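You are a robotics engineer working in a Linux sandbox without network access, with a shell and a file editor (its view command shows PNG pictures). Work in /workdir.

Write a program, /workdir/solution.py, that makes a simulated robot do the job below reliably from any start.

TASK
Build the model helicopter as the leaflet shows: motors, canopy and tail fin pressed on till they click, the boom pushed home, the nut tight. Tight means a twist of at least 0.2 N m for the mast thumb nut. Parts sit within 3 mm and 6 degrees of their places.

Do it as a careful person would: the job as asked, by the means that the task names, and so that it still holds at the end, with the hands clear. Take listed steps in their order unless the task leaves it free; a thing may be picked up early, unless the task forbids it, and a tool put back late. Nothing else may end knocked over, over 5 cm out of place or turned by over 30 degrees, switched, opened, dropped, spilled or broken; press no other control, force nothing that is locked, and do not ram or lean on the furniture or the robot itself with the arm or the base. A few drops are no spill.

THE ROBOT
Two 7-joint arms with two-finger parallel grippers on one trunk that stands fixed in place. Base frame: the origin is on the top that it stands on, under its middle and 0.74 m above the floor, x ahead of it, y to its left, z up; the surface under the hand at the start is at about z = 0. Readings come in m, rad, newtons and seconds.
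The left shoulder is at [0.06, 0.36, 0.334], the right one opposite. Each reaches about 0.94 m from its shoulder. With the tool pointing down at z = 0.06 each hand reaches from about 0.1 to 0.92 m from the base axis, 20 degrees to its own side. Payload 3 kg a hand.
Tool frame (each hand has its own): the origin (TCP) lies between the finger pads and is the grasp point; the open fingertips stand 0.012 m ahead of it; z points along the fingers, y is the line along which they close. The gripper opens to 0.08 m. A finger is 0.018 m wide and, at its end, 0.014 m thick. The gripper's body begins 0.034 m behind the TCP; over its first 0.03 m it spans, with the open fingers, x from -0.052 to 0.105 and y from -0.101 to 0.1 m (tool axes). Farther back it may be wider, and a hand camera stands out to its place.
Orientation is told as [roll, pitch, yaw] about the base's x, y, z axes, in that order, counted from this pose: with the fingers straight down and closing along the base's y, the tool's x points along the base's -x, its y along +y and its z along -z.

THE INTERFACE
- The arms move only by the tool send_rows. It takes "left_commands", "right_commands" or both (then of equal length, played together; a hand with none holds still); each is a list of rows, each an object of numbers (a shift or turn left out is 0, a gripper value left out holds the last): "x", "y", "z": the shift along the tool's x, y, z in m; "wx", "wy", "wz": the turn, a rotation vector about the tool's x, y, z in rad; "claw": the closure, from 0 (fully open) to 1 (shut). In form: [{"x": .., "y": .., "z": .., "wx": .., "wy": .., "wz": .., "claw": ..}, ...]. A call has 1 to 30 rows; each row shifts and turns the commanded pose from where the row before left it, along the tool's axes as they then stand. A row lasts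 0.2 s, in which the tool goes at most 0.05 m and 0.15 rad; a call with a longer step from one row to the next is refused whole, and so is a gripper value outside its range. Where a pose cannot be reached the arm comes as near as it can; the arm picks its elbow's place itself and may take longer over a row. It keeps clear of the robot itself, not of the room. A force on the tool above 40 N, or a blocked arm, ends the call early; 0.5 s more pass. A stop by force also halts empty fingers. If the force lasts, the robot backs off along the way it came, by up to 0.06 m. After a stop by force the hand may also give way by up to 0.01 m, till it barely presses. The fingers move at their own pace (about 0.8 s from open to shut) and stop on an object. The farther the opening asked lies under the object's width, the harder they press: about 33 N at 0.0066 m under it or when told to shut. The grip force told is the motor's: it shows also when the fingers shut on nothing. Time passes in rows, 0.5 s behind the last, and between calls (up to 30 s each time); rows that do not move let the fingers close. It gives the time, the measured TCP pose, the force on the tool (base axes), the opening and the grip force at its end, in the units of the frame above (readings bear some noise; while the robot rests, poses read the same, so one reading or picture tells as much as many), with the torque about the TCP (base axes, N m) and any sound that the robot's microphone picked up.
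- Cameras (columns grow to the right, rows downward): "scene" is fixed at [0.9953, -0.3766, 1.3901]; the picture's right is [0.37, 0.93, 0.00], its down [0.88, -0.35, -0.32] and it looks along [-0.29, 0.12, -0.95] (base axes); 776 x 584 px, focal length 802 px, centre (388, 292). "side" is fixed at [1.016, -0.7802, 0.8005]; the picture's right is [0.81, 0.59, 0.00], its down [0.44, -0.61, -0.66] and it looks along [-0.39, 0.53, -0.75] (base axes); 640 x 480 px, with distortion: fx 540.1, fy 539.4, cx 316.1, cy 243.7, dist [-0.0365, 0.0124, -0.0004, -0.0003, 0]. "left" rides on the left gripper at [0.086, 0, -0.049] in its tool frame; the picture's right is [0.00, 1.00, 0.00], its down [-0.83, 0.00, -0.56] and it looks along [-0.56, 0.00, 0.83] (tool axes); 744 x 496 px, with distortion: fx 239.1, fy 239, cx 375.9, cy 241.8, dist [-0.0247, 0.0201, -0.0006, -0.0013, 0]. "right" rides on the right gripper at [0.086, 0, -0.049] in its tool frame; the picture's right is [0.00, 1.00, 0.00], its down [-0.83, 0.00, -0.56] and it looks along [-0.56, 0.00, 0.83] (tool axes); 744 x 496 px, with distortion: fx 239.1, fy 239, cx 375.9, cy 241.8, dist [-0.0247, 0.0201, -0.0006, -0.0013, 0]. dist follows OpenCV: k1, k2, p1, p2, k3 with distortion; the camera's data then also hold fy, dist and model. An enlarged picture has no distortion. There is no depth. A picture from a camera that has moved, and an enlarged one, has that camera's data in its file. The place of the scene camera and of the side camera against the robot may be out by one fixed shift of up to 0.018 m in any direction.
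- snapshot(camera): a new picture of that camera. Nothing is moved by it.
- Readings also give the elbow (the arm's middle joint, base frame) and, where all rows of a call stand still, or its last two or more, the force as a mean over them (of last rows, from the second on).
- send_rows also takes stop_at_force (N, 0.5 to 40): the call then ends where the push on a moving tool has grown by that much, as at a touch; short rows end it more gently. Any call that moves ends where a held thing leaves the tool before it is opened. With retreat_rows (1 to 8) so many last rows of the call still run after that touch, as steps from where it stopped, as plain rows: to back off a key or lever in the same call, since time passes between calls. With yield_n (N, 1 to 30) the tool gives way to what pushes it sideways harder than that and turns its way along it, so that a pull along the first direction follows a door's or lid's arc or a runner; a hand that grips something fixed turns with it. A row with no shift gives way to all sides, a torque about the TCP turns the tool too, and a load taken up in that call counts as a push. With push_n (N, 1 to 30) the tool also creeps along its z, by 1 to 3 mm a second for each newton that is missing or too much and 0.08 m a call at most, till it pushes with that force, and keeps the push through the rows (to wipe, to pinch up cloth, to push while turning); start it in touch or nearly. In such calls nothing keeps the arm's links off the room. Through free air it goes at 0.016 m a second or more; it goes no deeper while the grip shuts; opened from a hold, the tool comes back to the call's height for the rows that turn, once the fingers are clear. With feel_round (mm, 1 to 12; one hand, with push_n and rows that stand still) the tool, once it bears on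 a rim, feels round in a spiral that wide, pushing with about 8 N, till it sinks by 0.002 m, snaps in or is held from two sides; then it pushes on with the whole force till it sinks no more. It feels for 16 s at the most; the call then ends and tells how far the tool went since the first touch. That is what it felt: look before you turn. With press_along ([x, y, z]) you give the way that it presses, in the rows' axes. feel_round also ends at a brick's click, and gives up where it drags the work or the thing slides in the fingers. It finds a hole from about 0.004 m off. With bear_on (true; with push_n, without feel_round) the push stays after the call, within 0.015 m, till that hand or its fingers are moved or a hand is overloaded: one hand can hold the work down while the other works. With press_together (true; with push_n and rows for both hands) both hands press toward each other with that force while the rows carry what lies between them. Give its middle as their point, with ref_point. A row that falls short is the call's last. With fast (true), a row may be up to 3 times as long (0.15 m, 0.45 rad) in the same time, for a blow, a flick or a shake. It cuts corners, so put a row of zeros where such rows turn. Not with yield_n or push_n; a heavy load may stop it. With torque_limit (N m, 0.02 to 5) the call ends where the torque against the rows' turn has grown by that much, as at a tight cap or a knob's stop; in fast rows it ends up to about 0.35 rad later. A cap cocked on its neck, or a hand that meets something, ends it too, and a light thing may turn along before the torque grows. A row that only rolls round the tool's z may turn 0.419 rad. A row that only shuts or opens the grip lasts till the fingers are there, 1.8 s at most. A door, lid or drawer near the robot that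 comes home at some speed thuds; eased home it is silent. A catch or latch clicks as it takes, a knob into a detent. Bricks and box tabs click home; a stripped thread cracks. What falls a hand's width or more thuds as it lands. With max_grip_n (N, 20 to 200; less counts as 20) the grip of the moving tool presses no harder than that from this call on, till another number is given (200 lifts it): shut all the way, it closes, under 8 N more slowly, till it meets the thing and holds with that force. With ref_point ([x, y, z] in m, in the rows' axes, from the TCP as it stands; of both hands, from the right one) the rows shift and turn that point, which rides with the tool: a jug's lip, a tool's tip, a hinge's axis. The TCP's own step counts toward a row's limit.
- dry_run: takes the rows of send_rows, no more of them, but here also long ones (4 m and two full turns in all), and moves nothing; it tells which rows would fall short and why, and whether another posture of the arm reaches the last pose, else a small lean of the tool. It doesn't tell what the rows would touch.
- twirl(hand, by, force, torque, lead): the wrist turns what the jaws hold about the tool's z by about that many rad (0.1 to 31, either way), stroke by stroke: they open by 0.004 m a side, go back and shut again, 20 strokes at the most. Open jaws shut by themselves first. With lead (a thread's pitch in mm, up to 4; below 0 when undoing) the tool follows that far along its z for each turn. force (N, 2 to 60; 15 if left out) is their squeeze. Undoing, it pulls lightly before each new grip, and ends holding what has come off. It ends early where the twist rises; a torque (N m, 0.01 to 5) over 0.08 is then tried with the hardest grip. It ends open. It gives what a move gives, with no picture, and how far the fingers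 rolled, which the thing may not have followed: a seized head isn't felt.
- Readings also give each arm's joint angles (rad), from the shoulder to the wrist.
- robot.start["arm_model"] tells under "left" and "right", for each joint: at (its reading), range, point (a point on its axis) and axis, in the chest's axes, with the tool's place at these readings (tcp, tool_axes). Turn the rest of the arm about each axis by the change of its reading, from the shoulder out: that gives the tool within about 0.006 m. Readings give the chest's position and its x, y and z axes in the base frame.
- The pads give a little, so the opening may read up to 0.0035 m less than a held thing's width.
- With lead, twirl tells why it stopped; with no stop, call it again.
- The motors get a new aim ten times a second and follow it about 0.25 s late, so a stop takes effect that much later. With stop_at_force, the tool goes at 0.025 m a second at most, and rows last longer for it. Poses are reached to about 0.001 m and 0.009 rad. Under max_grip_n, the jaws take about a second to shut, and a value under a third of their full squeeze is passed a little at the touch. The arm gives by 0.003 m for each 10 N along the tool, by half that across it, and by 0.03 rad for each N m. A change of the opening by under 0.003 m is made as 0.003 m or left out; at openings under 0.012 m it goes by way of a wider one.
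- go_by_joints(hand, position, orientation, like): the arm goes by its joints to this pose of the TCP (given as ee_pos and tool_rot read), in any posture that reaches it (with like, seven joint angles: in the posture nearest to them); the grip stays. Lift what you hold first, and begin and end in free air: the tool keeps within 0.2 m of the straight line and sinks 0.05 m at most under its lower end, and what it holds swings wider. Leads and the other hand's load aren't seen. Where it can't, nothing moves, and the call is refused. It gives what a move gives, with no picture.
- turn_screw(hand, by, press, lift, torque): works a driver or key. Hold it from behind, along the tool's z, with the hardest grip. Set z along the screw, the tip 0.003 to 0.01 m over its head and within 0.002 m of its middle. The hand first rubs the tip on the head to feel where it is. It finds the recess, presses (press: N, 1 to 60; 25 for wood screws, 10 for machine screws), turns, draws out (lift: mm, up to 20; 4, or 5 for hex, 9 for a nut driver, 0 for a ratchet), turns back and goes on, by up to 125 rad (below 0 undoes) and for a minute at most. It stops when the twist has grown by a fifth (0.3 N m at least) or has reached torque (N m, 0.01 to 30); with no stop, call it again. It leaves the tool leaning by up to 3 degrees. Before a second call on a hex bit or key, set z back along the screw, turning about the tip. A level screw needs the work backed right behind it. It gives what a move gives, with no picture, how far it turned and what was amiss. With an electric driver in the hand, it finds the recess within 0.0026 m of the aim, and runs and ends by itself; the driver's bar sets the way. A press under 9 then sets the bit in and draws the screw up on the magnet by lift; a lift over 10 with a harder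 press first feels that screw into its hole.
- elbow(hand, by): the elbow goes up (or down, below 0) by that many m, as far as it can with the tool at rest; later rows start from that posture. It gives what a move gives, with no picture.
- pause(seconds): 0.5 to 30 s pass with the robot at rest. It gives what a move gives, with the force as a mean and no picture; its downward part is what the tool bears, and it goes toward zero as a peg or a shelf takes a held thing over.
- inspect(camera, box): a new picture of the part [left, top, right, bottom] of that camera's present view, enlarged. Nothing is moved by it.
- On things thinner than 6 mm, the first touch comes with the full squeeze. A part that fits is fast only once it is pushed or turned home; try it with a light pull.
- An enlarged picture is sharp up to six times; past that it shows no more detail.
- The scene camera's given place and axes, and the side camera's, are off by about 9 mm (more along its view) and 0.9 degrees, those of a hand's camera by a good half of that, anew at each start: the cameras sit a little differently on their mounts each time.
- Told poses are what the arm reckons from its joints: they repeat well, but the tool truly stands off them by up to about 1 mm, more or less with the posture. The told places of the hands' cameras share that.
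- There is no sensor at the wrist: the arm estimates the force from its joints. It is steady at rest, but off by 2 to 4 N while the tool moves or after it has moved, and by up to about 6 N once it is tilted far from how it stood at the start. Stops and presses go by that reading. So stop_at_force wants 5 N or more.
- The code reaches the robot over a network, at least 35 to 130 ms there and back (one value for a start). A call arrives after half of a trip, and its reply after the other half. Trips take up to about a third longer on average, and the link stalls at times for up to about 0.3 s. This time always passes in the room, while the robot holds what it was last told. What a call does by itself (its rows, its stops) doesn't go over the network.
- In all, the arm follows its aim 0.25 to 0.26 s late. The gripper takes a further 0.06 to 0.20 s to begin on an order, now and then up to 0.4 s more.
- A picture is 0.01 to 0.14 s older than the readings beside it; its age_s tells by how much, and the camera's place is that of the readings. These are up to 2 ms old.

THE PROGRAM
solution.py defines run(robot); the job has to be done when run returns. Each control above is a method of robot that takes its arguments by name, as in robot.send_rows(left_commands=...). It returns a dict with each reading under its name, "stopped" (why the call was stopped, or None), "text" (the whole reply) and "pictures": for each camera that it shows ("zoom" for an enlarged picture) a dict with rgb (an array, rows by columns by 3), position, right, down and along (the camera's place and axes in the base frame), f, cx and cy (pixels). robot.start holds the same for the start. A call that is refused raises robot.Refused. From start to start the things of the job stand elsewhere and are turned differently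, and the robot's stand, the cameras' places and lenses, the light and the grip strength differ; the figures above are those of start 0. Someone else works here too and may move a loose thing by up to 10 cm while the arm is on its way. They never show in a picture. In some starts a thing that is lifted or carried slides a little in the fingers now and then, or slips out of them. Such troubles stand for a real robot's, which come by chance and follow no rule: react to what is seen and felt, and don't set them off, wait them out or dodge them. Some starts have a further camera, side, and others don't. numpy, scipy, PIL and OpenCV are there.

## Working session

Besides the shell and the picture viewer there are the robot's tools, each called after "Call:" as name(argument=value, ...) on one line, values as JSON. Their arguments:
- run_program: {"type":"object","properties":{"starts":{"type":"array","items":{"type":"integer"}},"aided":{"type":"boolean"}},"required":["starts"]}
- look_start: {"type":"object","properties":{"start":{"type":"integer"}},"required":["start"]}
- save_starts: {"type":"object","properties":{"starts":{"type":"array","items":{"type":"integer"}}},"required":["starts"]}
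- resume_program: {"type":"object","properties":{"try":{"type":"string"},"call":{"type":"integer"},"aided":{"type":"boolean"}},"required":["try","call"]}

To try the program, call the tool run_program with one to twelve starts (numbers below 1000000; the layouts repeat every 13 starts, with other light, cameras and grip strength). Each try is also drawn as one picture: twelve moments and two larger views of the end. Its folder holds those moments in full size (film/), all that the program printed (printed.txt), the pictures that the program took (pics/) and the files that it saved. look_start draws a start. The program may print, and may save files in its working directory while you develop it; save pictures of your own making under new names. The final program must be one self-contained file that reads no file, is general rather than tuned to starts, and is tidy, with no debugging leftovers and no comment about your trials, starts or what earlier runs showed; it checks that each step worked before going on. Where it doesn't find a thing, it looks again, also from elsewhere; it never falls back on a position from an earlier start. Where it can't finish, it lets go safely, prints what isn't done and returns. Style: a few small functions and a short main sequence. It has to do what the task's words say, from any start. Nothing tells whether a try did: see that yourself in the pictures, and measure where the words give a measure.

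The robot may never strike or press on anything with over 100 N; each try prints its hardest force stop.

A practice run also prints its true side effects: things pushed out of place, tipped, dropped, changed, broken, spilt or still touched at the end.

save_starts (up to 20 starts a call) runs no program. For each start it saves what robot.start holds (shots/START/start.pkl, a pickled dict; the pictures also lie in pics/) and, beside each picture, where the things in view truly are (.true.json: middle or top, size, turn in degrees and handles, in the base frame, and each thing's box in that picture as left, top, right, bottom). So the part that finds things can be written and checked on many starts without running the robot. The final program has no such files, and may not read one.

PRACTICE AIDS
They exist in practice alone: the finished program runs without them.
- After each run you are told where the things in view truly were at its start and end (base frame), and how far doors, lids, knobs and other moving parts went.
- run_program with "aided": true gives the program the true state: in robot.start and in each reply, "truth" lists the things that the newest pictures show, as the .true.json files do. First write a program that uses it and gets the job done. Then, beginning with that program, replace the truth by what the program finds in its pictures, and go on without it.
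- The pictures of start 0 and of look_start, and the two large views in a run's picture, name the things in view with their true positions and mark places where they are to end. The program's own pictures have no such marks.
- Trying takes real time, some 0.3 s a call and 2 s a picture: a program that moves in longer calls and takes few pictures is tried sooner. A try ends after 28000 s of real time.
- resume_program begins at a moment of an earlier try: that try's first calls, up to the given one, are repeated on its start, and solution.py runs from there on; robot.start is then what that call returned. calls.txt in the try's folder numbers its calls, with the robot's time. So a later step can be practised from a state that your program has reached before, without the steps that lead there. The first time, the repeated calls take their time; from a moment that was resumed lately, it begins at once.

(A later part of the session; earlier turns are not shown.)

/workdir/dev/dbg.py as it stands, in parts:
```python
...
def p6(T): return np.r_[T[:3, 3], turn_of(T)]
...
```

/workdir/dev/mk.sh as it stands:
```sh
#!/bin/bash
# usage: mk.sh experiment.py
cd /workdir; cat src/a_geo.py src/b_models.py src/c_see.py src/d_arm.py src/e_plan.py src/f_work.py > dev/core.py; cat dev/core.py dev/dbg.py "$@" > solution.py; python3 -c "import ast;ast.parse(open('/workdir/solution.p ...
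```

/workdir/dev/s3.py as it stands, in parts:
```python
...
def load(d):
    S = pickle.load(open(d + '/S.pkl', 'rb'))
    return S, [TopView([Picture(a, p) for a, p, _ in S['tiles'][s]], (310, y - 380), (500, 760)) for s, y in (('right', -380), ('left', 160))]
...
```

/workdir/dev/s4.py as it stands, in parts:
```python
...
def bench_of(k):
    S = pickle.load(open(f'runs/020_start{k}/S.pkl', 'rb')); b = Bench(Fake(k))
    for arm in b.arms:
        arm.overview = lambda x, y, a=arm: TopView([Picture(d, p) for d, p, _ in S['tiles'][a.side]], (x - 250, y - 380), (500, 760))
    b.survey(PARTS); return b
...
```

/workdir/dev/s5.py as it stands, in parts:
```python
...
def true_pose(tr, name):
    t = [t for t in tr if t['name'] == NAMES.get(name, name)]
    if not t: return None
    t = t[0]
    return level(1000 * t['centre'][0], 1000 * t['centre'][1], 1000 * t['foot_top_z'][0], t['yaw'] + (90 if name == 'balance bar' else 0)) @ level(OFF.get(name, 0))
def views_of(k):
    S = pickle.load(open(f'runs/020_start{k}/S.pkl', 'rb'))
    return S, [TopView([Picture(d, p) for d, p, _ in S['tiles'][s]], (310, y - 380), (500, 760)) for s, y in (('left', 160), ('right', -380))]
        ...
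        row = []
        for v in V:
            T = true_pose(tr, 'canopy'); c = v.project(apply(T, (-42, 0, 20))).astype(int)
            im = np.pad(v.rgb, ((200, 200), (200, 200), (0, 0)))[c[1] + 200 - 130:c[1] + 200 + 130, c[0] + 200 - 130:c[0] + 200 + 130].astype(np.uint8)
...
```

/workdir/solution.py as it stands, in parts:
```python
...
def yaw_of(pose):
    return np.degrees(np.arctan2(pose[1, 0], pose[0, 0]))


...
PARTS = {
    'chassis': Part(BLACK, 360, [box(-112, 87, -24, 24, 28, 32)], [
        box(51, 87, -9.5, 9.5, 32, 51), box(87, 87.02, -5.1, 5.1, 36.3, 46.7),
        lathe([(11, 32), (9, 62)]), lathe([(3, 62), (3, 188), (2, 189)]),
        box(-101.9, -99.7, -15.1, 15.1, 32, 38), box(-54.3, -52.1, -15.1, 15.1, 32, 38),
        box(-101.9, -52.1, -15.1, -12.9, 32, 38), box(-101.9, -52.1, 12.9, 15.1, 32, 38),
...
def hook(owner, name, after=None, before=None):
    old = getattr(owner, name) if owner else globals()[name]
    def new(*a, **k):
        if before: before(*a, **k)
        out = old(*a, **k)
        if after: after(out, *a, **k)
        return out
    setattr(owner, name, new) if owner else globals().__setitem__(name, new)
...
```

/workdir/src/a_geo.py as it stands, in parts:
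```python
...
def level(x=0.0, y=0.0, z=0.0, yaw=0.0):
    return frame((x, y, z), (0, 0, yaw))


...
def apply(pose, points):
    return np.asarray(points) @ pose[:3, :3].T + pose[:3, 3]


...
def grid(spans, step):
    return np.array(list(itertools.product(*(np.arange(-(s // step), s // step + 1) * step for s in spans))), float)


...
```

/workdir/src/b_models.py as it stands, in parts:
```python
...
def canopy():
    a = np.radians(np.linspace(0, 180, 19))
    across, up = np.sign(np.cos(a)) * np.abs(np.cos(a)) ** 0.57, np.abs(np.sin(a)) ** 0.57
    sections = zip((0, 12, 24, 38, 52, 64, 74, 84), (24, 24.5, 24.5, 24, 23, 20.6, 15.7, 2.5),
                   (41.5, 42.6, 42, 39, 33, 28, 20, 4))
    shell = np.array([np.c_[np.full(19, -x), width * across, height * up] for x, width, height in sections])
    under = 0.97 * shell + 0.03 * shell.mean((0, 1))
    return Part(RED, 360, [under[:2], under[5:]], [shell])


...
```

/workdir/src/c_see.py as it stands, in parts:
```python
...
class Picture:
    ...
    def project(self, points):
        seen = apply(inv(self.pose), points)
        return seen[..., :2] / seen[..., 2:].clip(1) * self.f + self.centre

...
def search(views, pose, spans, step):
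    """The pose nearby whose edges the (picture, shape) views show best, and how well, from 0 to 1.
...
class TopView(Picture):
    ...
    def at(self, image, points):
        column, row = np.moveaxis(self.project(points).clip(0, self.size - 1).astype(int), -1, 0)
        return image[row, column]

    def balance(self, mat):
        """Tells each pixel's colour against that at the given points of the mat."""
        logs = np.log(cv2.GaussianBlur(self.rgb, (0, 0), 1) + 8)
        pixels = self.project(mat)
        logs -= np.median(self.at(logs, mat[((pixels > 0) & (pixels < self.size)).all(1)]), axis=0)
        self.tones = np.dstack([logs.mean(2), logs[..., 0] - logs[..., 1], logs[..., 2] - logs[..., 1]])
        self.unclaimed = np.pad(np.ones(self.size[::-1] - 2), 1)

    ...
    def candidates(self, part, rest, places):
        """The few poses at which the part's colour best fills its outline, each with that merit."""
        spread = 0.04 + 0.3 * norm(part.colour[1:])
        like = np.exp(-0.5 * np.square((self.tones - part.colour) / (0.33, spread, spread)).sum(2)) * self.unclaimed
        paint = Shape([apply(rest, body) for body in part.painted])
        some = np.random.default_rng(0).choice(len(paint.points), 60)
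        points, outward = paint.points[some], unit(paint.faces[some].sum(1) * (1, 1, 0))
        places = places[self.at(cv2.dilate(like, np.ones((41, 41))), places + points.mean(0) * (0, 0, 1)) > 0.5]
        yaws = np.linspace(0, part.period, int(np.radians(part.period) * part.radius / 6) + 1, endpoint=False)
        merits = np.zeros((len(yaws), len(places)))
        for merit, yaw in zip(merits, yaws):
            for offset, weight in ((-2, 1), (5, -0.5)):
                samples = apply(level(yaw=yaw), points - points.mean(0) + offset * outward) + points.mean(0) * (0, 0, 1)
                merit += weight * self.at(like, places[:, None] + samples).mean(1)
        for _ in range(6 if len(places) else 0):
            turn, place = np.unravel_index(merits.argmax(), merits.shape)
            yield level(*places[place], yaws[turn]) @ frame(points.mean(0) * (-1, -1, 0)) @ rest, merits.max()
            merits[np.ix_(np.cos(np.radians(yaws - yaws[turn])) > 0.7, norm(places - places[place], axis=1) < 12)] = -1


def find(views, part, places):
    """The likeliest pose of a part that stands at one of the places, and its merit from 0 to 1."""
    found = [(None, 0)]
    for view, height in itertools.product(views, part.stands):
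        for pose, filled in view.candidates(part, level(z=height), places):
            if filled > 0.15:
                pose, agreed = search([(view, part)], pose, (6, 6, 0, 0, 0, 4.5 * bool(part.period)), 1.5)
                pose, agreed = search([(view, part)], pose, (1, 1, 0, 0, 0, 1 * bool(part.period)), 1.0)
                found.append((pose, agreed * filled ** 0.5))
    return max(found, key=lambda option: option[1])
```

View /workdir/m.png

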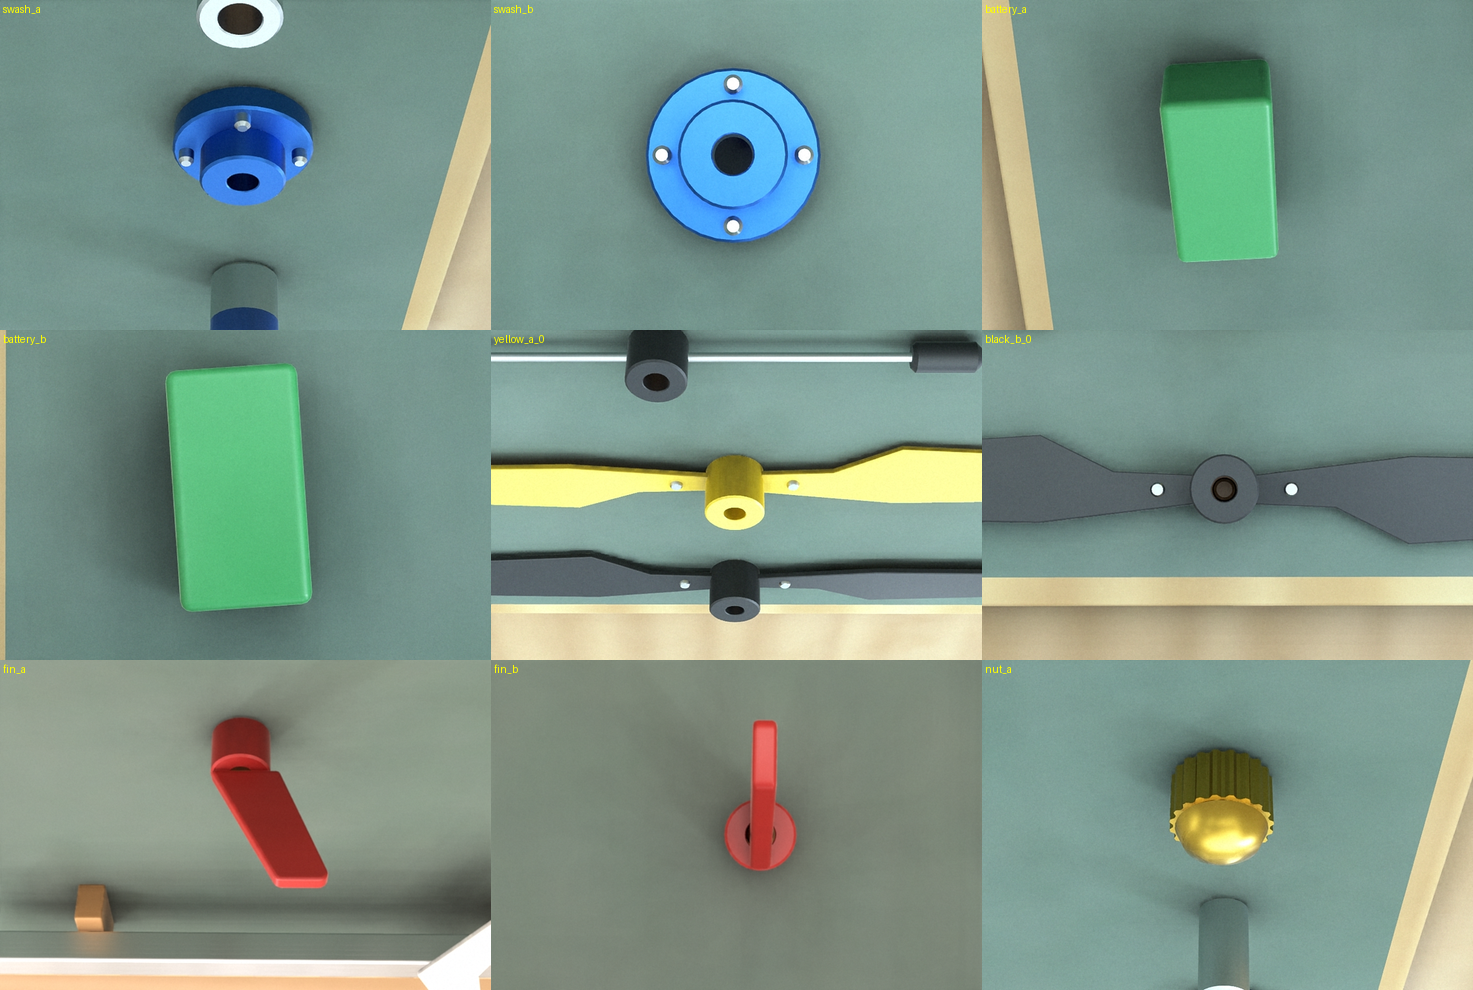

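View /workdir/m0.png

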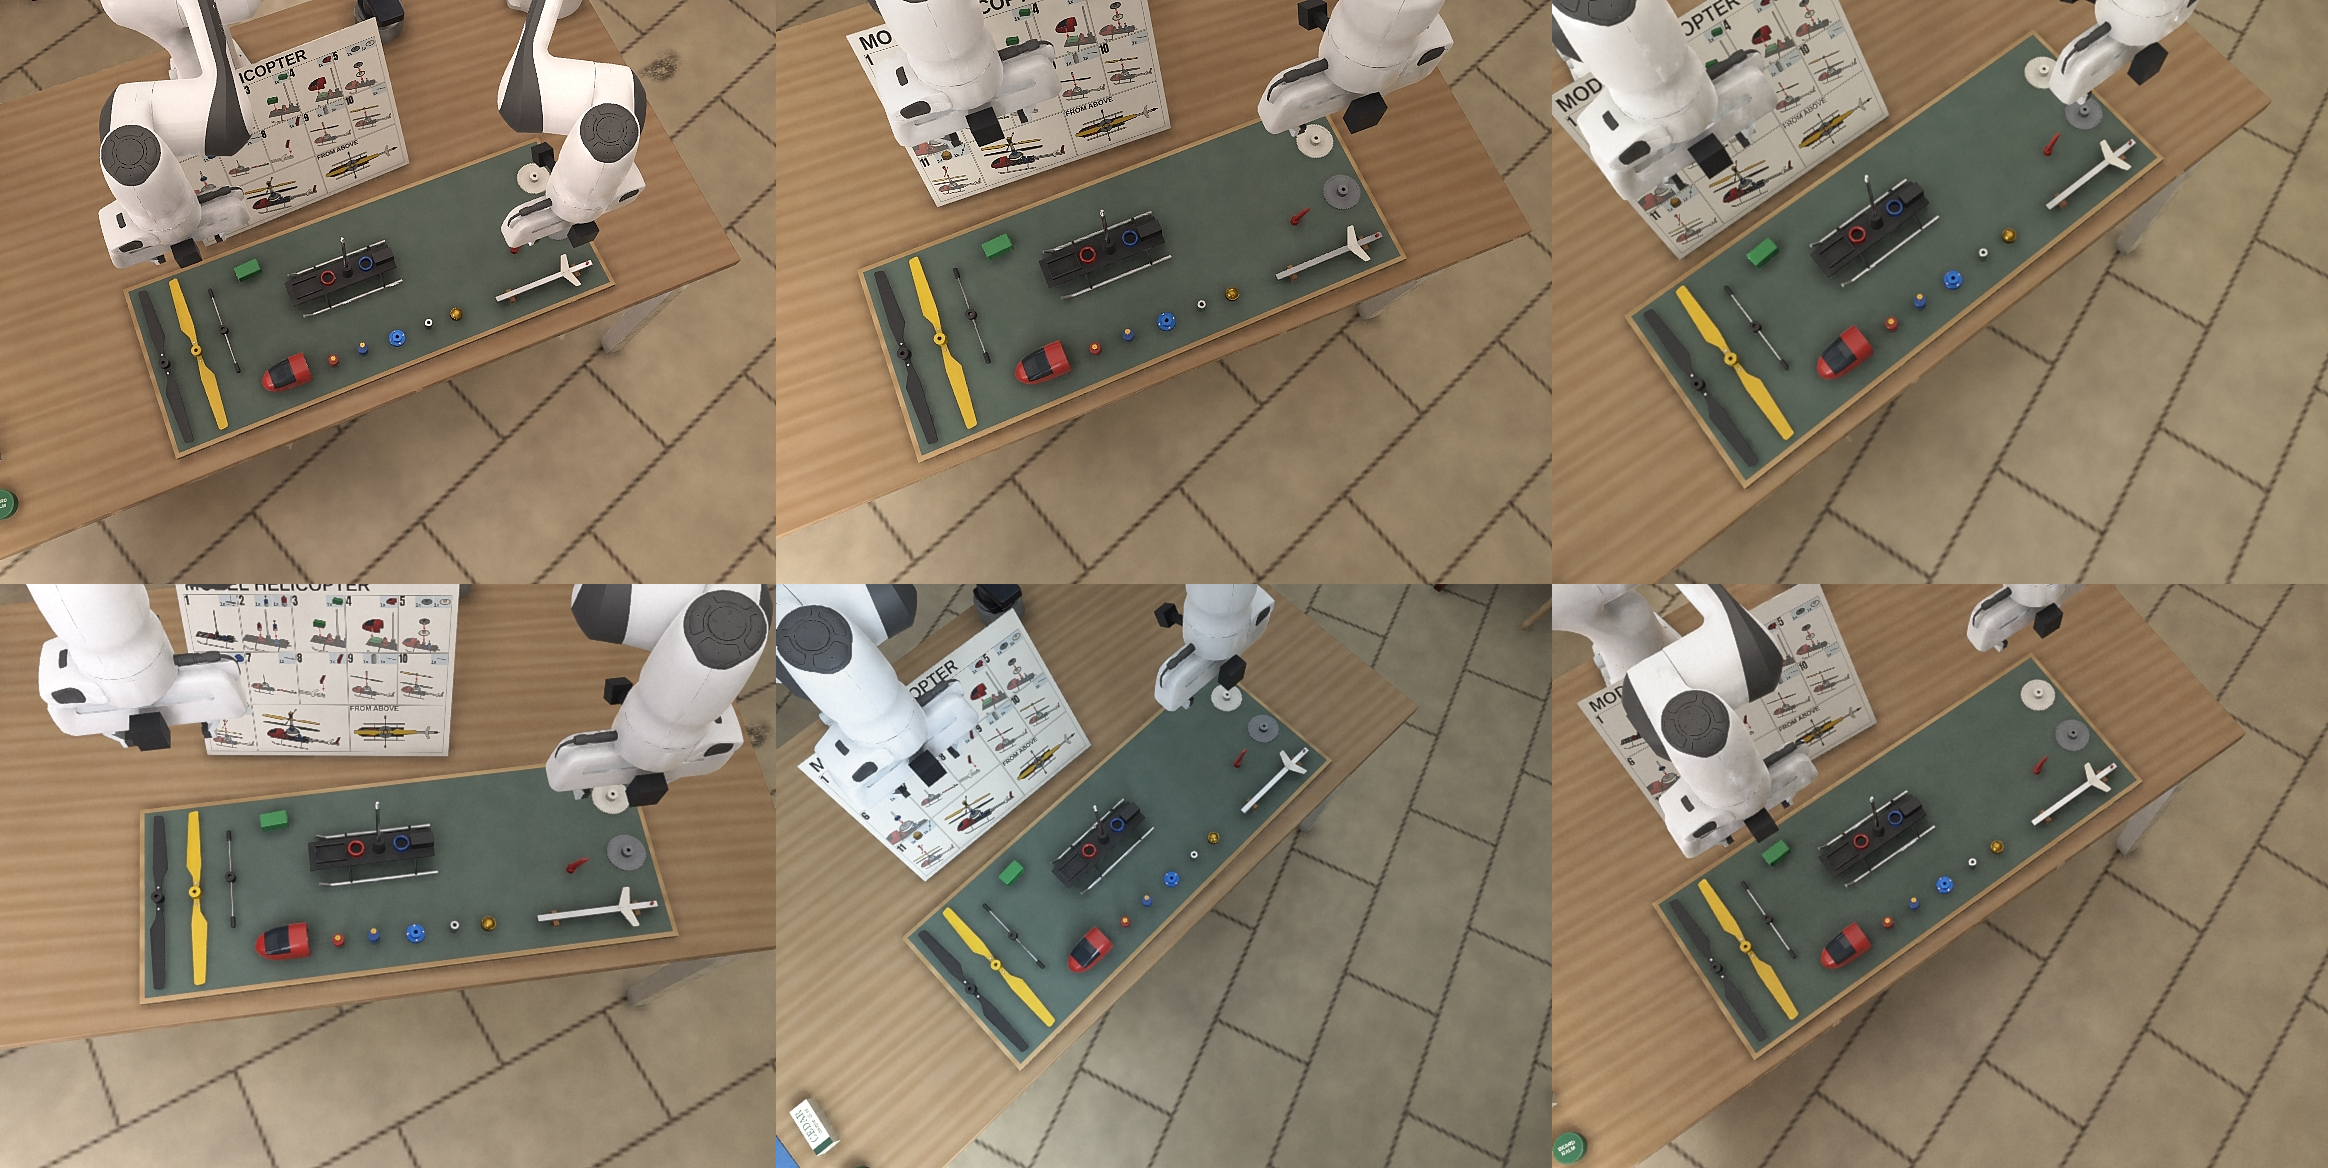

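```bash
cd /workdir; python3 - <<'EOF'
s=open('dev/s5.py').read()
s=s.replace("for v in V:\n            T","for v in V[1:]:\n            T")
open('dev/s5.py','w').write(s)
EOF
python3 dev/s5.py; python3 - <<'EOF'
import cv2, numpy as np
a=cv2.imread('/workdir/m.png'); b=cv2.imread('/workdir/m0.png'); print(a.shape,b.shape)
W=np.zeros((a.shape[0]+b.shape[0],max(a.shape[1],b.shape[1]),3),np.uint8); W[:a.shape[0],:a.shape[1]]=a; W[a.shape[0]:,:b.shape[1]]=b
cv2.imwrite('/workdir/m.png',W)
EOF
```

```text
(260, 1040, 3) (1273, 967, 3)
```

View /workdir/m.png

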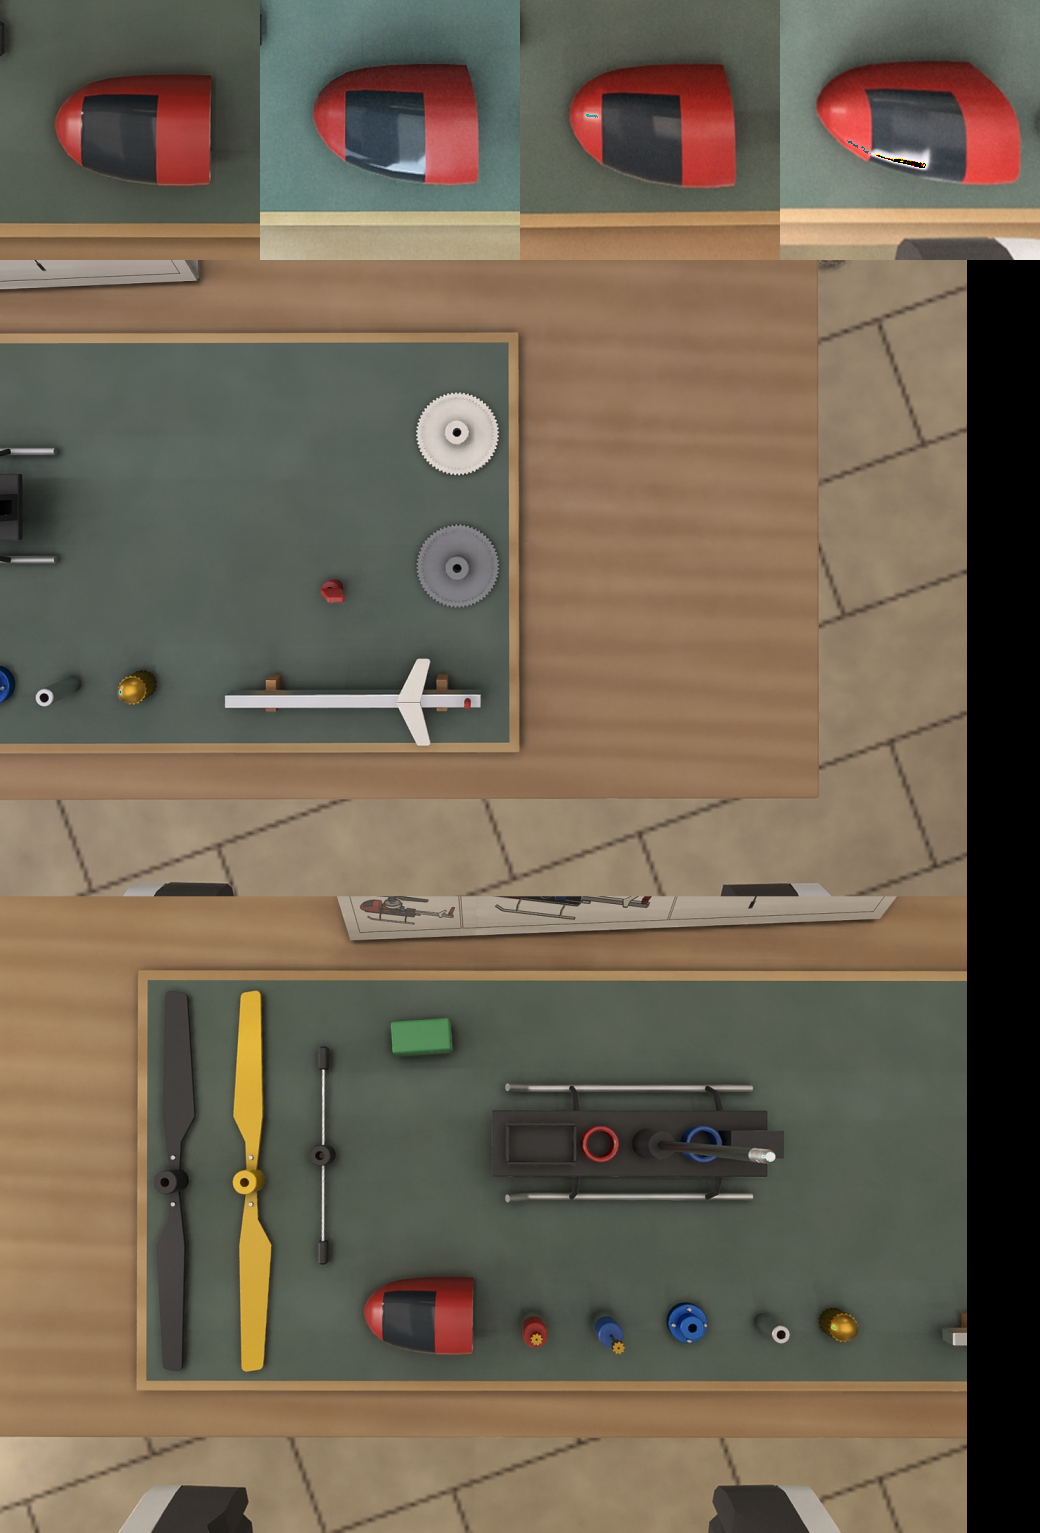

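```bash
cd /workdir; sed -i 's/np.ones((41, 41))/np.ones((75, 75))/' src/c_see.py; dev/mk.sh; cat > dev/s6.py <<'EOF'
import sys
sys.argv, ks = sys.argv[:1], sys.argv[1:]
exec(open('dev/s4.py').read().split("if __name__")[0])
exec(open('dev/s5.py').read().split("exec(open('solution.py').read())")[1].split("if __name__")[0])
say = lambda *a: None
M = {}
hook(None, 'find', lambda o, v, p, *a: M.__setitem__(([n for n in PARTS if PARTS[n] is p] + ['chassis'])[0], o[1]))
for k in ks:
    t = time.time()
    try: b = bench_of(k)
    except Trouble as e: print(k, e); continue
    S = pickle.load(open(f'runs/020_start{k}/S.pkl', 'rb')); tr = S['truth2'] + S['truth']
    out = []
    for n, p in PARTS.items():
        T = true_pose(tr, n); d = inv(T) @ b.loose[n]; per = p.period or 1e-9
        out.append('%s %.2f %.1f/%.0f' % (n[:3] + n.split()[-1][:1], M[n], norm(d[:3, 3]), (yaw_of(d) + per / 2) % per - per / 2))
    print(k, '%.0fs' % (time.time() - t), ' | '.join(out))
EOF
(python3 dev/s6.py 0 1 2 3 4 5 > /tmp/a.txt 2>&1 &  python3 dev/s6.py 6 7 8 9 10 11 > /tmp/b.txt 2>&1; wait); cat /tmp/a.txt /tmp/b.txt
```

```text
0 51s chac 0.59 1.4/-0 | blar 0.45 0.7/-0 | yelr 0.59 1.7/0 | boob 0.72 0.7/0 | canc 0.54 2.3/-1 | whig 0.60 0.2/0 | greg 0.63 0.4/0 | balb 0.61 0.7/0 | batb 0.55 0.3/-1 | swap 0.61 2.0/36 | blum 0.50 1.5/0 | redm 0.55 1.5/0 | nutn 0.44 2.4/0 | finf 0.61 0.6/-1 | sles 0.72 0.5/0
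1 66s chac 0.56 1.1/-0 | blar 0.49 2.5/-0 | yelr 0.60 2.2/-0 | boob 0.68 0.9/0 | canc 0.47 1.3/-2 | whig 0.68 1.5/0 | greg 0.74 1.9/0 | balb 0.58 2.4/-1 | batb 0.58 1.4/0 | swap 0.51 1.7/35 | blum 0.45 1.2/0 | redm 0.45 1.7/0 | nutn 0.42 0.6/0 | finf 0.63 1.7/1 | sles 0.60 1.8/0
2 not found: canopy
3 61s chac 0.56 1.2/0 | blar 0.57 0.9/0 | yelr 0.65 1.0/0 | boob 0.59 1.3/0 | canc 0.56 1.3/-1 | whig 0.63 0.8/0 | greg 0.63 0.5/0 | balb 0.65 0.5/0 | batb 0.67 1.3/-1 | swap 0.64 1.7/-4 | blum 0.51 1.0/0 | redm 0.52 1.2/0 | nutn 0.43 2.0/0 | finf 0.41 0.9/15 | sles 0.75 1.2/0
4 59s chac 0.56 0.2/0 | blar 0.51 0.8/0 | yelr 0.56 0.2/0 | boob 0.68 1.0/-0 | canc 0.49 1.6/-2 | whig 0.73 1.3/0 | greg 0.77 1.3/0 | balb 0.66 0.7/0 | batb 0.63 0.7/0 | swap 0.54 1.0/35 | blum 0.60 0.9/0 | redm 0.55 0.5/0 | nutn 0.43 0.4/0 | finf 0.38 0.3/84 | sles 0.65 0.9/0
5 54s chac 0.55 0.3/-0 | blar 0.44 2.3/-0 | yelr 0.64 0.5/-0 | boob 0.64 1.9/-1 | canc 0.47 0.9/-2 | whig 0.74 1.4/0 | greg 0.72 0.8/0 | balb 0.59 0.8/-1 | batb 0.59 0.7/0 | swap 0.57 0.1/-1 | blum 0.53 1.1/0 | redm 0.51 1.2/0 | nutn 0.38 0.3/0 | finf 0.54 0.4/5 | sles 0.61 0.7/0
6 62s chac 0.59 0.9/-0 | blar 0.55 0.7/0 | yelr 0.59 1.3/0 | boob 0.71 0.3/0 | canc 0.52 1.1/-0 | whig 0.63 0.5/0 | greg 0.65 0.5/0 | balb 0.66 1.3/0 | batb 0.64 1.2/-1 | swap 0.57 0.9/36 | blum 0.49 0.4/0 | redm 0.48 0.5/0 | nutn 0.47 1.3/0 | finf 0.57 0.6/-2 | sles 0.73 1.0/0
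7 not found: canopy
8 68s chac 0.58 1.3/-0 | blar 0.57 2.3/-0 | yelr 0.67 2.2/0 | boob 0.65 0.9/0 | canc 0.49 1.3/-1 | whig 0.55 0.7/0 | greg 0.57 1.4/0 | balb 0.60 2.3/0 | batb 0.51 2.2/-1 | swap 0.58 0.6/0 | blum 0.51 1.8/0 | redm 0.44 1.5/0 | nutn 0.45 1.1/0 | finf 0.51 0.5/6 | sles 0.72 0.3/0
9 67s chac 0.57 1.6/0 | blar 0.49 1.9/0 | yelr 0.59 0.8/0 | boob 0.70 1.3/0 | canc 0.56 1.4/-0 | whig 0.71 0.7/-0 | greg 0.57 0.5/-0 | balb 0.59 0.9/-0 | batb 0.64 2.3/-0 | swap 0.55 0.3/37 | blum 0.46 0.1/-0 | redm 0.44 0.9/-0 | nutn 0.46 0.2/-0 | finf 0.54 1.1/2 | sles 0.69 0.5/-0
10 not found: canopy
11 not found: canopy
```

```bash
cd /workdir; cat > dev/s7.py <<'EOF'
import sys
sys.argv, name, ks = sys.argv[:1], sys.argv[1], sys.argv[2:]
exec(open('dev/s5.py').read().split("if __name__")[0])
ims = []
for k in ks:
    S, V = views_of(k); tr = S['truth2'] + S['truth']; B = true_pose(tr, 'chassis') @ level(30, -30, 0, -90); T = true_pose(tr, name)
    part = PARTS[name]
    for v in V:
        c = v.project(T[:3, 3]).astype(int)
        if not ((c > 0) & (c < v.size)).all(): continue
        v.balance(apply(B, grid((150, 400, 0), 10)))
        places = apply(B, grid((165, 420, 0), 3.5))
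        for pose, filled in v.candidates(part, np.eye(4), places):
            p2, a = search([(v, part)], pose, (6, 6, 0, 0, 0, 4.5 * bool(part.period)), 1.5)
            p2, a = search([(v, part)], p2, (1, 1, 0, 0, 0, 1 * bool(part.period)), 1.0)
            print(k, '%.2f' % filled, p6(inv(T) @ pose)[[0, 1, 5]], '%.2f' % a, p6(inv(T) @ p2)[[0, 1, 5]])
        print('true', search([(v, part)], T, (2, 2, 0, 0, 0, 2), 1.0)[1])
        spread = 0.04 + 0.3 * norm(part.colour[1:])
        like = np.exp(-0.5 * np.square((v.tones - part.colour) / (0.33, spread, spread)).sum(2))
        c = v.project(apply(T, part.points.mean(0))).astype(int)
        crop = lambda a: np.pad(a, ((200, 200), (200, 200), (0, 0)))[c[1] + 70:c[1] + 330, c[0] + 70:c[0] + 330].clip(0, 255).astype(np.uint8)
        ims.append(np.vstack([crop(v.rgb), crop(np.dstack([like * 255] * 3))]))
        print(v.at(v.tones, apply(T, [(-10, 0, 42), (-10, 20, 25), (-10, -20, 25), (-76, 0, 18)])))
cv2.imwrite('m.png', np.hstack(ims)[..., ::-1])
EOF
python3 dev/s7.py canopy 2 7 10 11
```

```text
2 0.43 [-3.2  -2.76 -6.06] 0.69 [-0.06 -1.58 -2.31]
2 0.42 [-20.25  41.63  99.11] 0.20 [-27.64  43.48  99.79]
2 0.40 [-68.04  14.86 147.65] 0.19 [-67.6   19.35 149.01]
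2 0.38 [ -24.27   -3.2  -179.99] 0.30 [ -25.77   -1.7  -178.97]
2 0.37 [-75.94  13.96 171.92] 0.13 [-78.41   7.24 171.92]
2 0.34 [-16.55  40.05  34.39] 0.18 [-13.16  35.1   37.46]
true 0.7436553
[[ 0.08  0.93  0.06]
 [-0.62  1.29 -0.03]
 [-0.06  1.09  0.05]
 [ 0.02  1.03  0.06]]
7 0.55 [-4.35  8.69 11.12] 0.33 [-2.3   6.04  7.38]
7 0.53 [-67.8   21.1  144.61] 0.19 [-70.24  22.84 144.61]
7 0.39 [-12.29  45.93  87.98] 0.15 [-19.32  46.74  84.23]
7 0.39 [ -25.59   -3.31 -178.99] 0.31 [-27.14  -0.34 179.31]
7 0.39 [-76.67  24.16 168.88] 0.09 [-72.83  20.35 168.54]
7 0.39 [39.43 14.08 31.35] 0.14 [40.99 22.08 32.37]
true 0.785435
[[ 0.07  0.88  0.06]
 [-0.57  1.25 -0.02]
 [-0.23  1.23  0.02]
 [-0.21  1.09  0.06]]
10 0.47 [-59.74  31.78 132.47] 0.18 [-61.25  30.47 135.54]
10 0.42 [-3.95 -8.02 -9.1 ] 0.44 [-0.87 -4.91 -5.35]
10 0.37 [-14.65  46.11  92.02] 0.10 [-7.65 46.32 89.3 ]
10 0.36 [-70.59  33.06 152.7 ] 0.16 [-68.62  28.04 148.95]
10 0.35 [-27.38  -0.13 172.92] 0.24 [-27.19   1.36 173.26]
10 0.34 [ 47.42 -31.1  -25.28] 0.17 [ 45.11 -31.17 -28.35]
true 0.80057
[[ 0.08  0.9   0.05]
 [-0.56  1.24 -0.03]
 [-0.11  1.13  0.04]
 [ 0.13  0.93  0.06]]
11 0.46 [-56.07  36.32 128.43] 0.15 [-61.46  35.88 131.49]
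11 0.42 [-7.26 21.26 19.21] 0.23 [-7.39 13.86 15.47]
11 0.37 [ -23.59   -0.81 -178.99] 0.32 [-26.61   0.64 179.31]
11 0.35 [-73.73  33.39 164.83] 0.11 [-70.68  27.38 163.81]
11 0.35 [42.91 13.56 27.3 ] 0.18 [42.34 21.14 30.03]
11 0.35 [-6.96 48.02 83.93] 0.17 [-14.07  47.32  80.19]
true 0.71992177
[[ 0.09  0.88  0.07]
 [-0.57  1.28 -0.04]
 [-0.17  1.16  0.03]
 [ 0.02  1.04  0.06]]
```

View /workdir/m.png

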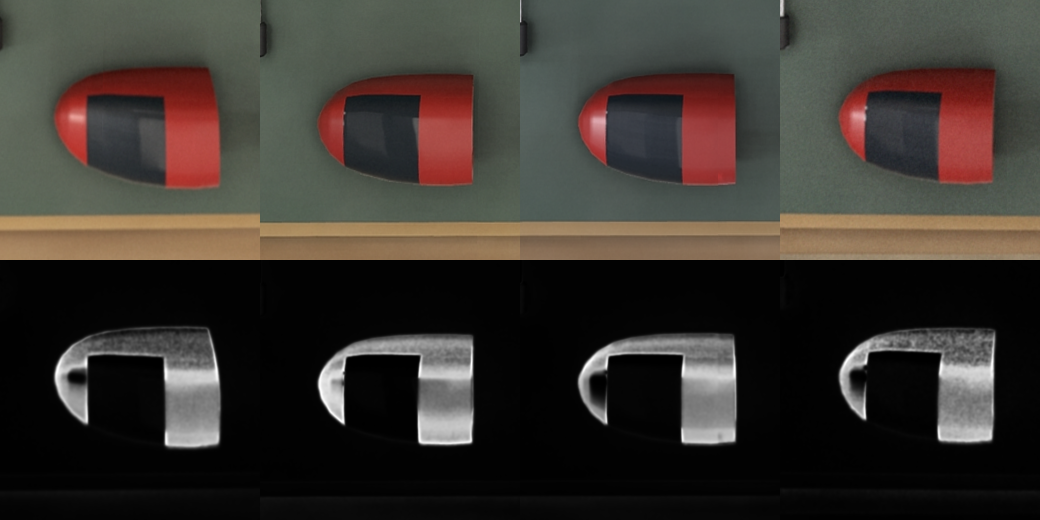

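```bash
cd /workdir; sed -i 's/\[under\[:2\], under\[5:\]\]/[under[:3], under[5:]]/' src/b_models.py; dev/mk.sh; python3 dev/s7.py canopy 2 7 10 11 | grep -v '^ *\[' ; python3 -m cProfile -s cumtime dev/s6.py 0 | head -40
```

```text
2 0.46 [-0.82 -5.11 -6.06] 0.66 [-0.45 -1.13 -2.31]
2 0.41 [-21.71  -1.89 167.88] 0.18 [-20.26  -9.36 167.54]
2 0.37 [-12.3   31.8   30.35] 0.22 [-7.98 27.38 28.3 ]
2 0.37 [-28.99  38.38 111.25] 0.17 [-32.16  40.85 107.5 ]
2 0.36 [-11.91  25.78 147.65] 0.12 [-11.03  16.92 146.63]
2 0.36 [-75.77  24.84 159.79] 0.13 [-75.31  30.53 161.15]
true 0.7436553
7 0.60 [-1.99 -3.65 -5.06] 0.78 [-0.33 -1.29 -1.31]
7 0.46 [-27.28  -1.36 172.92] 0.27 [-27.1    0.13 176.67]
7 0.45 [-67.83  21.34 144.61] 0.20 [-70.58  22.68 145.63]
7 0.42 [-15.49  35.78  35.39] 0.19 [-10.63  30.6   33.35]
7 0.39 [-28.66  44.   104.16] 0.20 [-32.3   46.17 100.41]
7 0.38 [-10.07 -31.99 -25.28] 0.20 [-11.26 -25.29 -29.03]
true 0.785435
10 0.52 [-0.99 -3.65 -5.06] 0.77 [ 0.67 -1.29 -1.31]
10 0.44 [-26.28  -1.36 172.92] 0.27 [-26.1    0.13 176.67]
10 0.42 [-57.04  31.37 132.47] 0.18 [-62.09  30.14 136.22]
10 0.37 [-77.35  25.52 164.83] 0.11 [-78.14  22.63 162.11]
10 0.36 [-10.83  31.84 144.61] 0.10 [-12.65  25.84 140.86]
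10 0.33 [-24.16  44.   104.16] 0.17 [-30.9   46.42 101.09]
true 0.80057
11 0.48 [-3.49 -1.15 -5.06] 0.72 [-0.34  1.08 -1.31]
11 0.42 [-24.67   0.61 168.88] 0.22 [-27.33   2.66 172.62]
11 0.40 [-53.65  35.73 128.43] 0.15 [-61.9   34.86 132.17]
11 0.37 [-15.11  28.39 148.65] 0.10 [-15.41  20.32 144.9 ]
11 0.33 [-13.12 -37.02 -37.42] 0.23 [-14.19 -29.32 -36.05]
11 0.33 [-18.72  40.76  39.44] 0.24 [-14.7   37.53  36.37]
true 0.71992177
0 53s chac 0.59 1.4/-0 | blar 0.45 0.7/-0 | yelr 0.59 1.7/0 | boob 0.72 0.7/0 | canc 0.38 5.2/-5 | whig 0.60 0.2/0 | greg 0.63 0.4/0 | balb 0.61 0.7/0 | batb 0.55 0.3/-1 | swap 0.61 2.0/36 | blum 0.50 1.5/0 | redm 0.55 1.5/0 | nutn 0.44 2.4/0 | finf 0.61 0.6/-1 | sles 0.72 0.5/0
         1334834 function calls (1320206 primitive calls) in 53.393 seconds

   Ordered by: cumulative time

   ncalls  tottime  percall  cumtime  percall filename:lineno(function)
    380/1    0.022    0.000   53.394   53.394 {built-in method builtins.exec}
        1    0.000    0.000   53.394   53.394 s6.py:1(<module>)
        1    0.001    0.001   52.984   52.984 <string>:7(bench_of)
        1    0.000    0.000   52.972   52.972 <string>:643(survey)
    31/16    0.000    0.000   51.701    3.231 <string>:1076(new)
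       15    0.002    0.000   46.129    3.075 <string>:429(find)
      212    8.356    0.039   42.658    0.201 <string>:409(candidates)
     3894    6.377    0.002   31.625    0.008 <string>:391(at)
     7328   12.164    0.002   22.923    0.003 <string>:274(project)
      250    0.014    0.000    9.001    0.036 <string>:327(search)
     1092    1.746    0.002    8.937    0.008 <string>:301(agreement)
    16892    8.268    0.000    8.270    0.000 <string>:40(apply)
    17799    0.025    0.000    7.759    0.000 {method 'clip' of 'numpy.ndarray' objects}
    17799    7.734    0.000    7.734    0.000 _methods.py:98(_clip)
        1    0.000    0.000    5.570    5.570 <string>:368(match)
    32544    2.816    0.000    2.816    0.000 {method 'reduce' of 'numpy.ufunc' objects}
     1094    0.065    0.000    2.470    0.002 <string>:282(edges)
     1094    0.207    0.000    2.252    0.002 <string>:112(outline)
     1094    0.901    0.001    1.790    0.002 <string>:104(hides)
     1092    0.475    0.000    1.171    0.001 <string>:313(edge_maps)
        2    0.001    0.001    1.144    0.572 <string>:10(<lambda>)
        2    0.211    0.105    1.126    0.563 <string>:378(__init__)
       32    1.088    0.034    1.088    0.034 {dilate}
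     2584    0.002    0.000    1.058    0.000 {method 'sum' of 'numpy.ndarray' objects}
     2584    0.001    0.000    1.055    0.000 _methods.py:49(_sum)
       56    0.002    0.000    0.994    0.018 __init__.py:1(<module>)
    14130    0.017    0.000    0.775    0.000 {method 'mean' of 'numpy.ndarray' objects}
    15176    0.104    0.000    0.767    0.000 _methods.py:117(_mean)
    18869    0.705    0.000    0.705    0.000 {method 'astype' of 'numpy.ndarray' objects}
     6078    0.004    0.000    0.443    0.000 {method 'max' of 'numpy.ndarray' objects}
     6078    0.002    0.000    0.439    0.000 _methods.py:41(_amax)
     5434    0.003    0.000    0.432    0.000 {method 'min' of 'numpy.ndarray' objects}
     5434    0.002    0.000    0.429    0.000 _methods.py:45(_amin)
        1    0.000    0.000    0.406    0.406 <string>:1(<module>)
```

```bash
cd /workdir; python3 - <<'EOF'
s=open('src/c_see.py').read()
old="""                pose, agreed = search([(view, part)], pose, (6, 6, 0, 0, 0, 4.5 * bool(part.period)), 1.5)
                pose, agreed = search([(view, part)], pose, (1, 1, 0, 0, 0, 1 * bool(part.period)), 1.0)
"""
new="""                for span, step in ((8, 2), (4.5, 1.5), (1, 1)):
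                    pose, agreed = search([(view, part)], pose, (span, span, 0, 0, 0, span * bool(part.period)), step)
"""
assert old in s
s=s.replace(old,new)
open('src/c_see.py','w').write(s)
EOF
dev/mk.sh; (python3 dev/s6.py 0 2 7 10 11 > /tmp/a.txt 2>&1 &  python3 dev/s4.py 0 > /tmp/b.txt 2>&1; wait); cat /tmp/a.txt /tmp/b.txt
```

```text
0 61s chac 0.58 1.5/0 | blar 0.47 1.0/0 | yelr 0.56 2.1/0 | boob 0.72 0.7/0 | canc 0.57 2.2/-1 | whig 0.60 0.4/0 | greg 0.60 0.7/0 | balb 0.61 1.2/0 | batb 0.54 1.2/1 | swap 0.63 1.6/1 | blum 0.50 1.5/0 | redm 0.51 2.1/0 | nutn 0.44 2.4/0 | finf 0.61 0.6/-1 | sles 0.72 0.5/0
2 57s chac 0.51 1.0/-1 | blar 0.44 1.4/-0 | yelr 0.65 1.5/-0 | boob 0.69 0.5/-0 | canc 0.48 1.2/-2 | whig 0.66 1.5/0 | greg 0.68 1.0/0 | balb 0.56 1.2/-1 | batb 0.58 0.9/0 | swap 0.61 0.2/-2 | blum 0.45 0.4/0 | redm 0.44 1.0/0 | nutn 0.42 1.0/0 | finf 0.54 1.2/2 | sles 0.68 0.2/0
7 55s chac 0.58 0.4/-0 | blar 0.55 0.9/1 | yelr 0.56 0.7/0 | boob 0.69 1.3/0 | canc 0.62 0.3/0 | whig 0.67 1.4/0 | greg 0.63 1.2/0 | balb 0.59 0.5/0 | batb 0.50 1.0/-1 | swap 0.67 0.5/1 | blum 0.53 0.4/0 | redm 0.49 1.3/0 | nutn 0.45 1.4/0 | finf 0.63 2.3/1 | sles 0.66 0.9/0
10 59s chac 0.63 1.1/0 | blar 0.50 0.1/1 | yelr 0.59 1.0/0 | boob 0.69 1.0/0 | canc 0.56 1.2/-0 | whig 0.59 0.8/0 | greg 0.63 1.4/0 | balb 0.59 0.8/0 | batb 0.60 0.8/-1 | swap 0.64 0.8/1 | blum 0.47 0.6/0 | redm 0.43 1.1/0 | nutn 0.45 1.2/0 | finf 0.60 1.5/1 | sles 0.67 1.7/0
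11 62s chac 0.54 1.2/-1 | blar 0.46 2.0/0 | yelr 0.56 2.3/-0 | boob 0.66 2.5/-1 | canc 0.50 1.1/-1 | whig 0.66 1.1/0 | greg 0.58 0.6/0 | balb 0.54 0.9/-1 | batb 0.58 2.5/-1 | swap 0.56 0.8/1 | blum 0.42 1.8/0 | redm 0.40 1.3/0 | nutn 0.45 0.3/0 | finf 0.37 0.7/-14 | sles 0.70 0.9/0
   0    0s   fit 0 survey:bench_of  sh 0.80 d [ -27.11 -122.21    0.06   -0.     -0.      0.12] at [ 532.89 -232.21    9.06]
   0    0s   find [] 0.58 [ 503.34 -261.29    9.06   90.      1.  ]
   0    0s   find ['black rotor'] 0.47 [ 532.52 -620.89    9.07    0.      1.  ]
   0    0s   find ['yellow rotor'] 0.56 [ 533.4  -561.54    9.07    0.      1.  ]
   0    0s   find ['boom'] 0.72 [647.65 -31.82  21.06  90.     1.  ]
   0    0s   find ['canopy'] 0.57 [ 634.21 -388.21    9.07   88.73    1.  ]
   0    0s   find ['white gear'] 0.60 [447.34 139.87   9.05   0.     1.  ]
   0    0s   find ['grey gear'] 0.60 [550.34 140.58   9.06   0.     1.  ]
   0    0s   find ['balance bar'] 0.61 [ 513.13 -504.24    9.07    0.      1.  ]
   0    0s   find ['battery'] 0.54 [ 423.11 -426.71    9.06   95.29    1.  ]
   0    0s   find ['swash plate'] 0.63 [ 643.48 -221.29    9.06    0.98    1.  ]
   0    0s   find ['blue motor'] 0.50 [ 643.39 -286.43    9.07    0.      1.  ]
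   0    0s   find ['red motor'] 0.51 [ 644.   -341.43    9.07    0.      1.  ]
   0    0s   find ['nut'] 0.44 [ 644.27 -106.39    9.06    0.      1.  ]
   0    0s   find ['fin'] 0.61 [566.96  42.37   9.06  88.78   1.  ]
   0    0s   find ['sleeve'] 0.72 [ 642.43 -162.3     9.06    0.      1.  ]
survey 61s
red motor
   0    0s   plan ('right head 165 lean 20', 'right head 135 lean 20')
   0    0s   view [-50.  -0.  40.]
   0    0s   grip red motor right head 150 lean 30
        width 18.0  5.1s
blue motor
   0    0s   plan ('right head 240 lean 20', 'right head 240 lean 20')
   0    0s   view [-50.   0.  40.]
   0    0s   grip blue motor right head 210 lean 30
        width 18.0  5.3s
battery
   0    0s   plan None
   0    0s   grip battery right head 185 lean 20
   0    0s   spot [472.53 -52.33   9.06] 90.1164448340132
   0    0s   plan ('right head 270 lean 45', 'right head 90 lean 45')
   0    0s   view [-50.   0.  10.]
        width 24.0  2.0s
canopy
   0    0s   plan ('right head 89 lean 30', 'right head 90 lean 30')
   0    0s   view [-25.  -0.  10.]
   0    0s   grip canopy right head 90 lean 30
        width 48.7  0.2s
white gear
   0    0s   plan ('right head 135 lean 42', 'right head 135 lean 42')
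   0    0s   view [-50.  -0.  10.]
        width 18.0  1.5s
grey gear
   0    0s   plan ('right head 75 lean 42', 'right head 105 lean 42')
   0    0s   view [-50.   0.  10.]
        width 18.0  1.6s
swash plate
   0    0s   plan ('right head 106 lean 42', 'right head 105 lean 42')
   0    0s   view [-25.   0.  10.]
        width 29.9  1.0s
boom
   0    0s   plan ('left head 90 lean 0', 'left head 90 lean 1')
   0    0s   view [  0. -25.  10.]
   0    0s   grip canopy right head 90 lean 42
   0    0s   grip boom left head 90 lean 1
        width 9.8  0.2s
fin
   0    0s   plan ('left head 89 lean 0', 'left head 90 lean 1')
   0    0s   view [-75.  -0.  10.]
   0    0s   grip canopy right head 90 lean 42
   0    0s   grip fin left head 90 lean 1
        width 3.6  0.1s
black rotor
   0    0s   plan ('right head 60 lean 42', 'right head 150 lean 42')
   0    0s   view [-25.   0.  10.]
        width 18.0  0.7s
sleeve
   0    0s   plan ('right head 105 lean 42', 'right head 105 lean 42')
   0    0s   view [-25.   0.  10.]
        width 13.0  2.5s
yellow rotor
   0    0s   plan ('right head 60 lean 42', 'right head 150 lean 42')
   0    0s   view [-25.   0.  10.]
        width 18.0  0.4s
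balance bar
   0    0s   plan ('right head 135 lean 42', 'right head 135 lean 42')
   0    0s   view [-25.   0.  10.]
        width 16.0  0.4s
nut
   0    0s   plan ('right head 165 lean 0', 'right head 165 lean 0')
   0    0s   view [-75.  -0.  10.]
   0    0s   grip fin left head 90 lean 1
        width 22.0  0.9s
```

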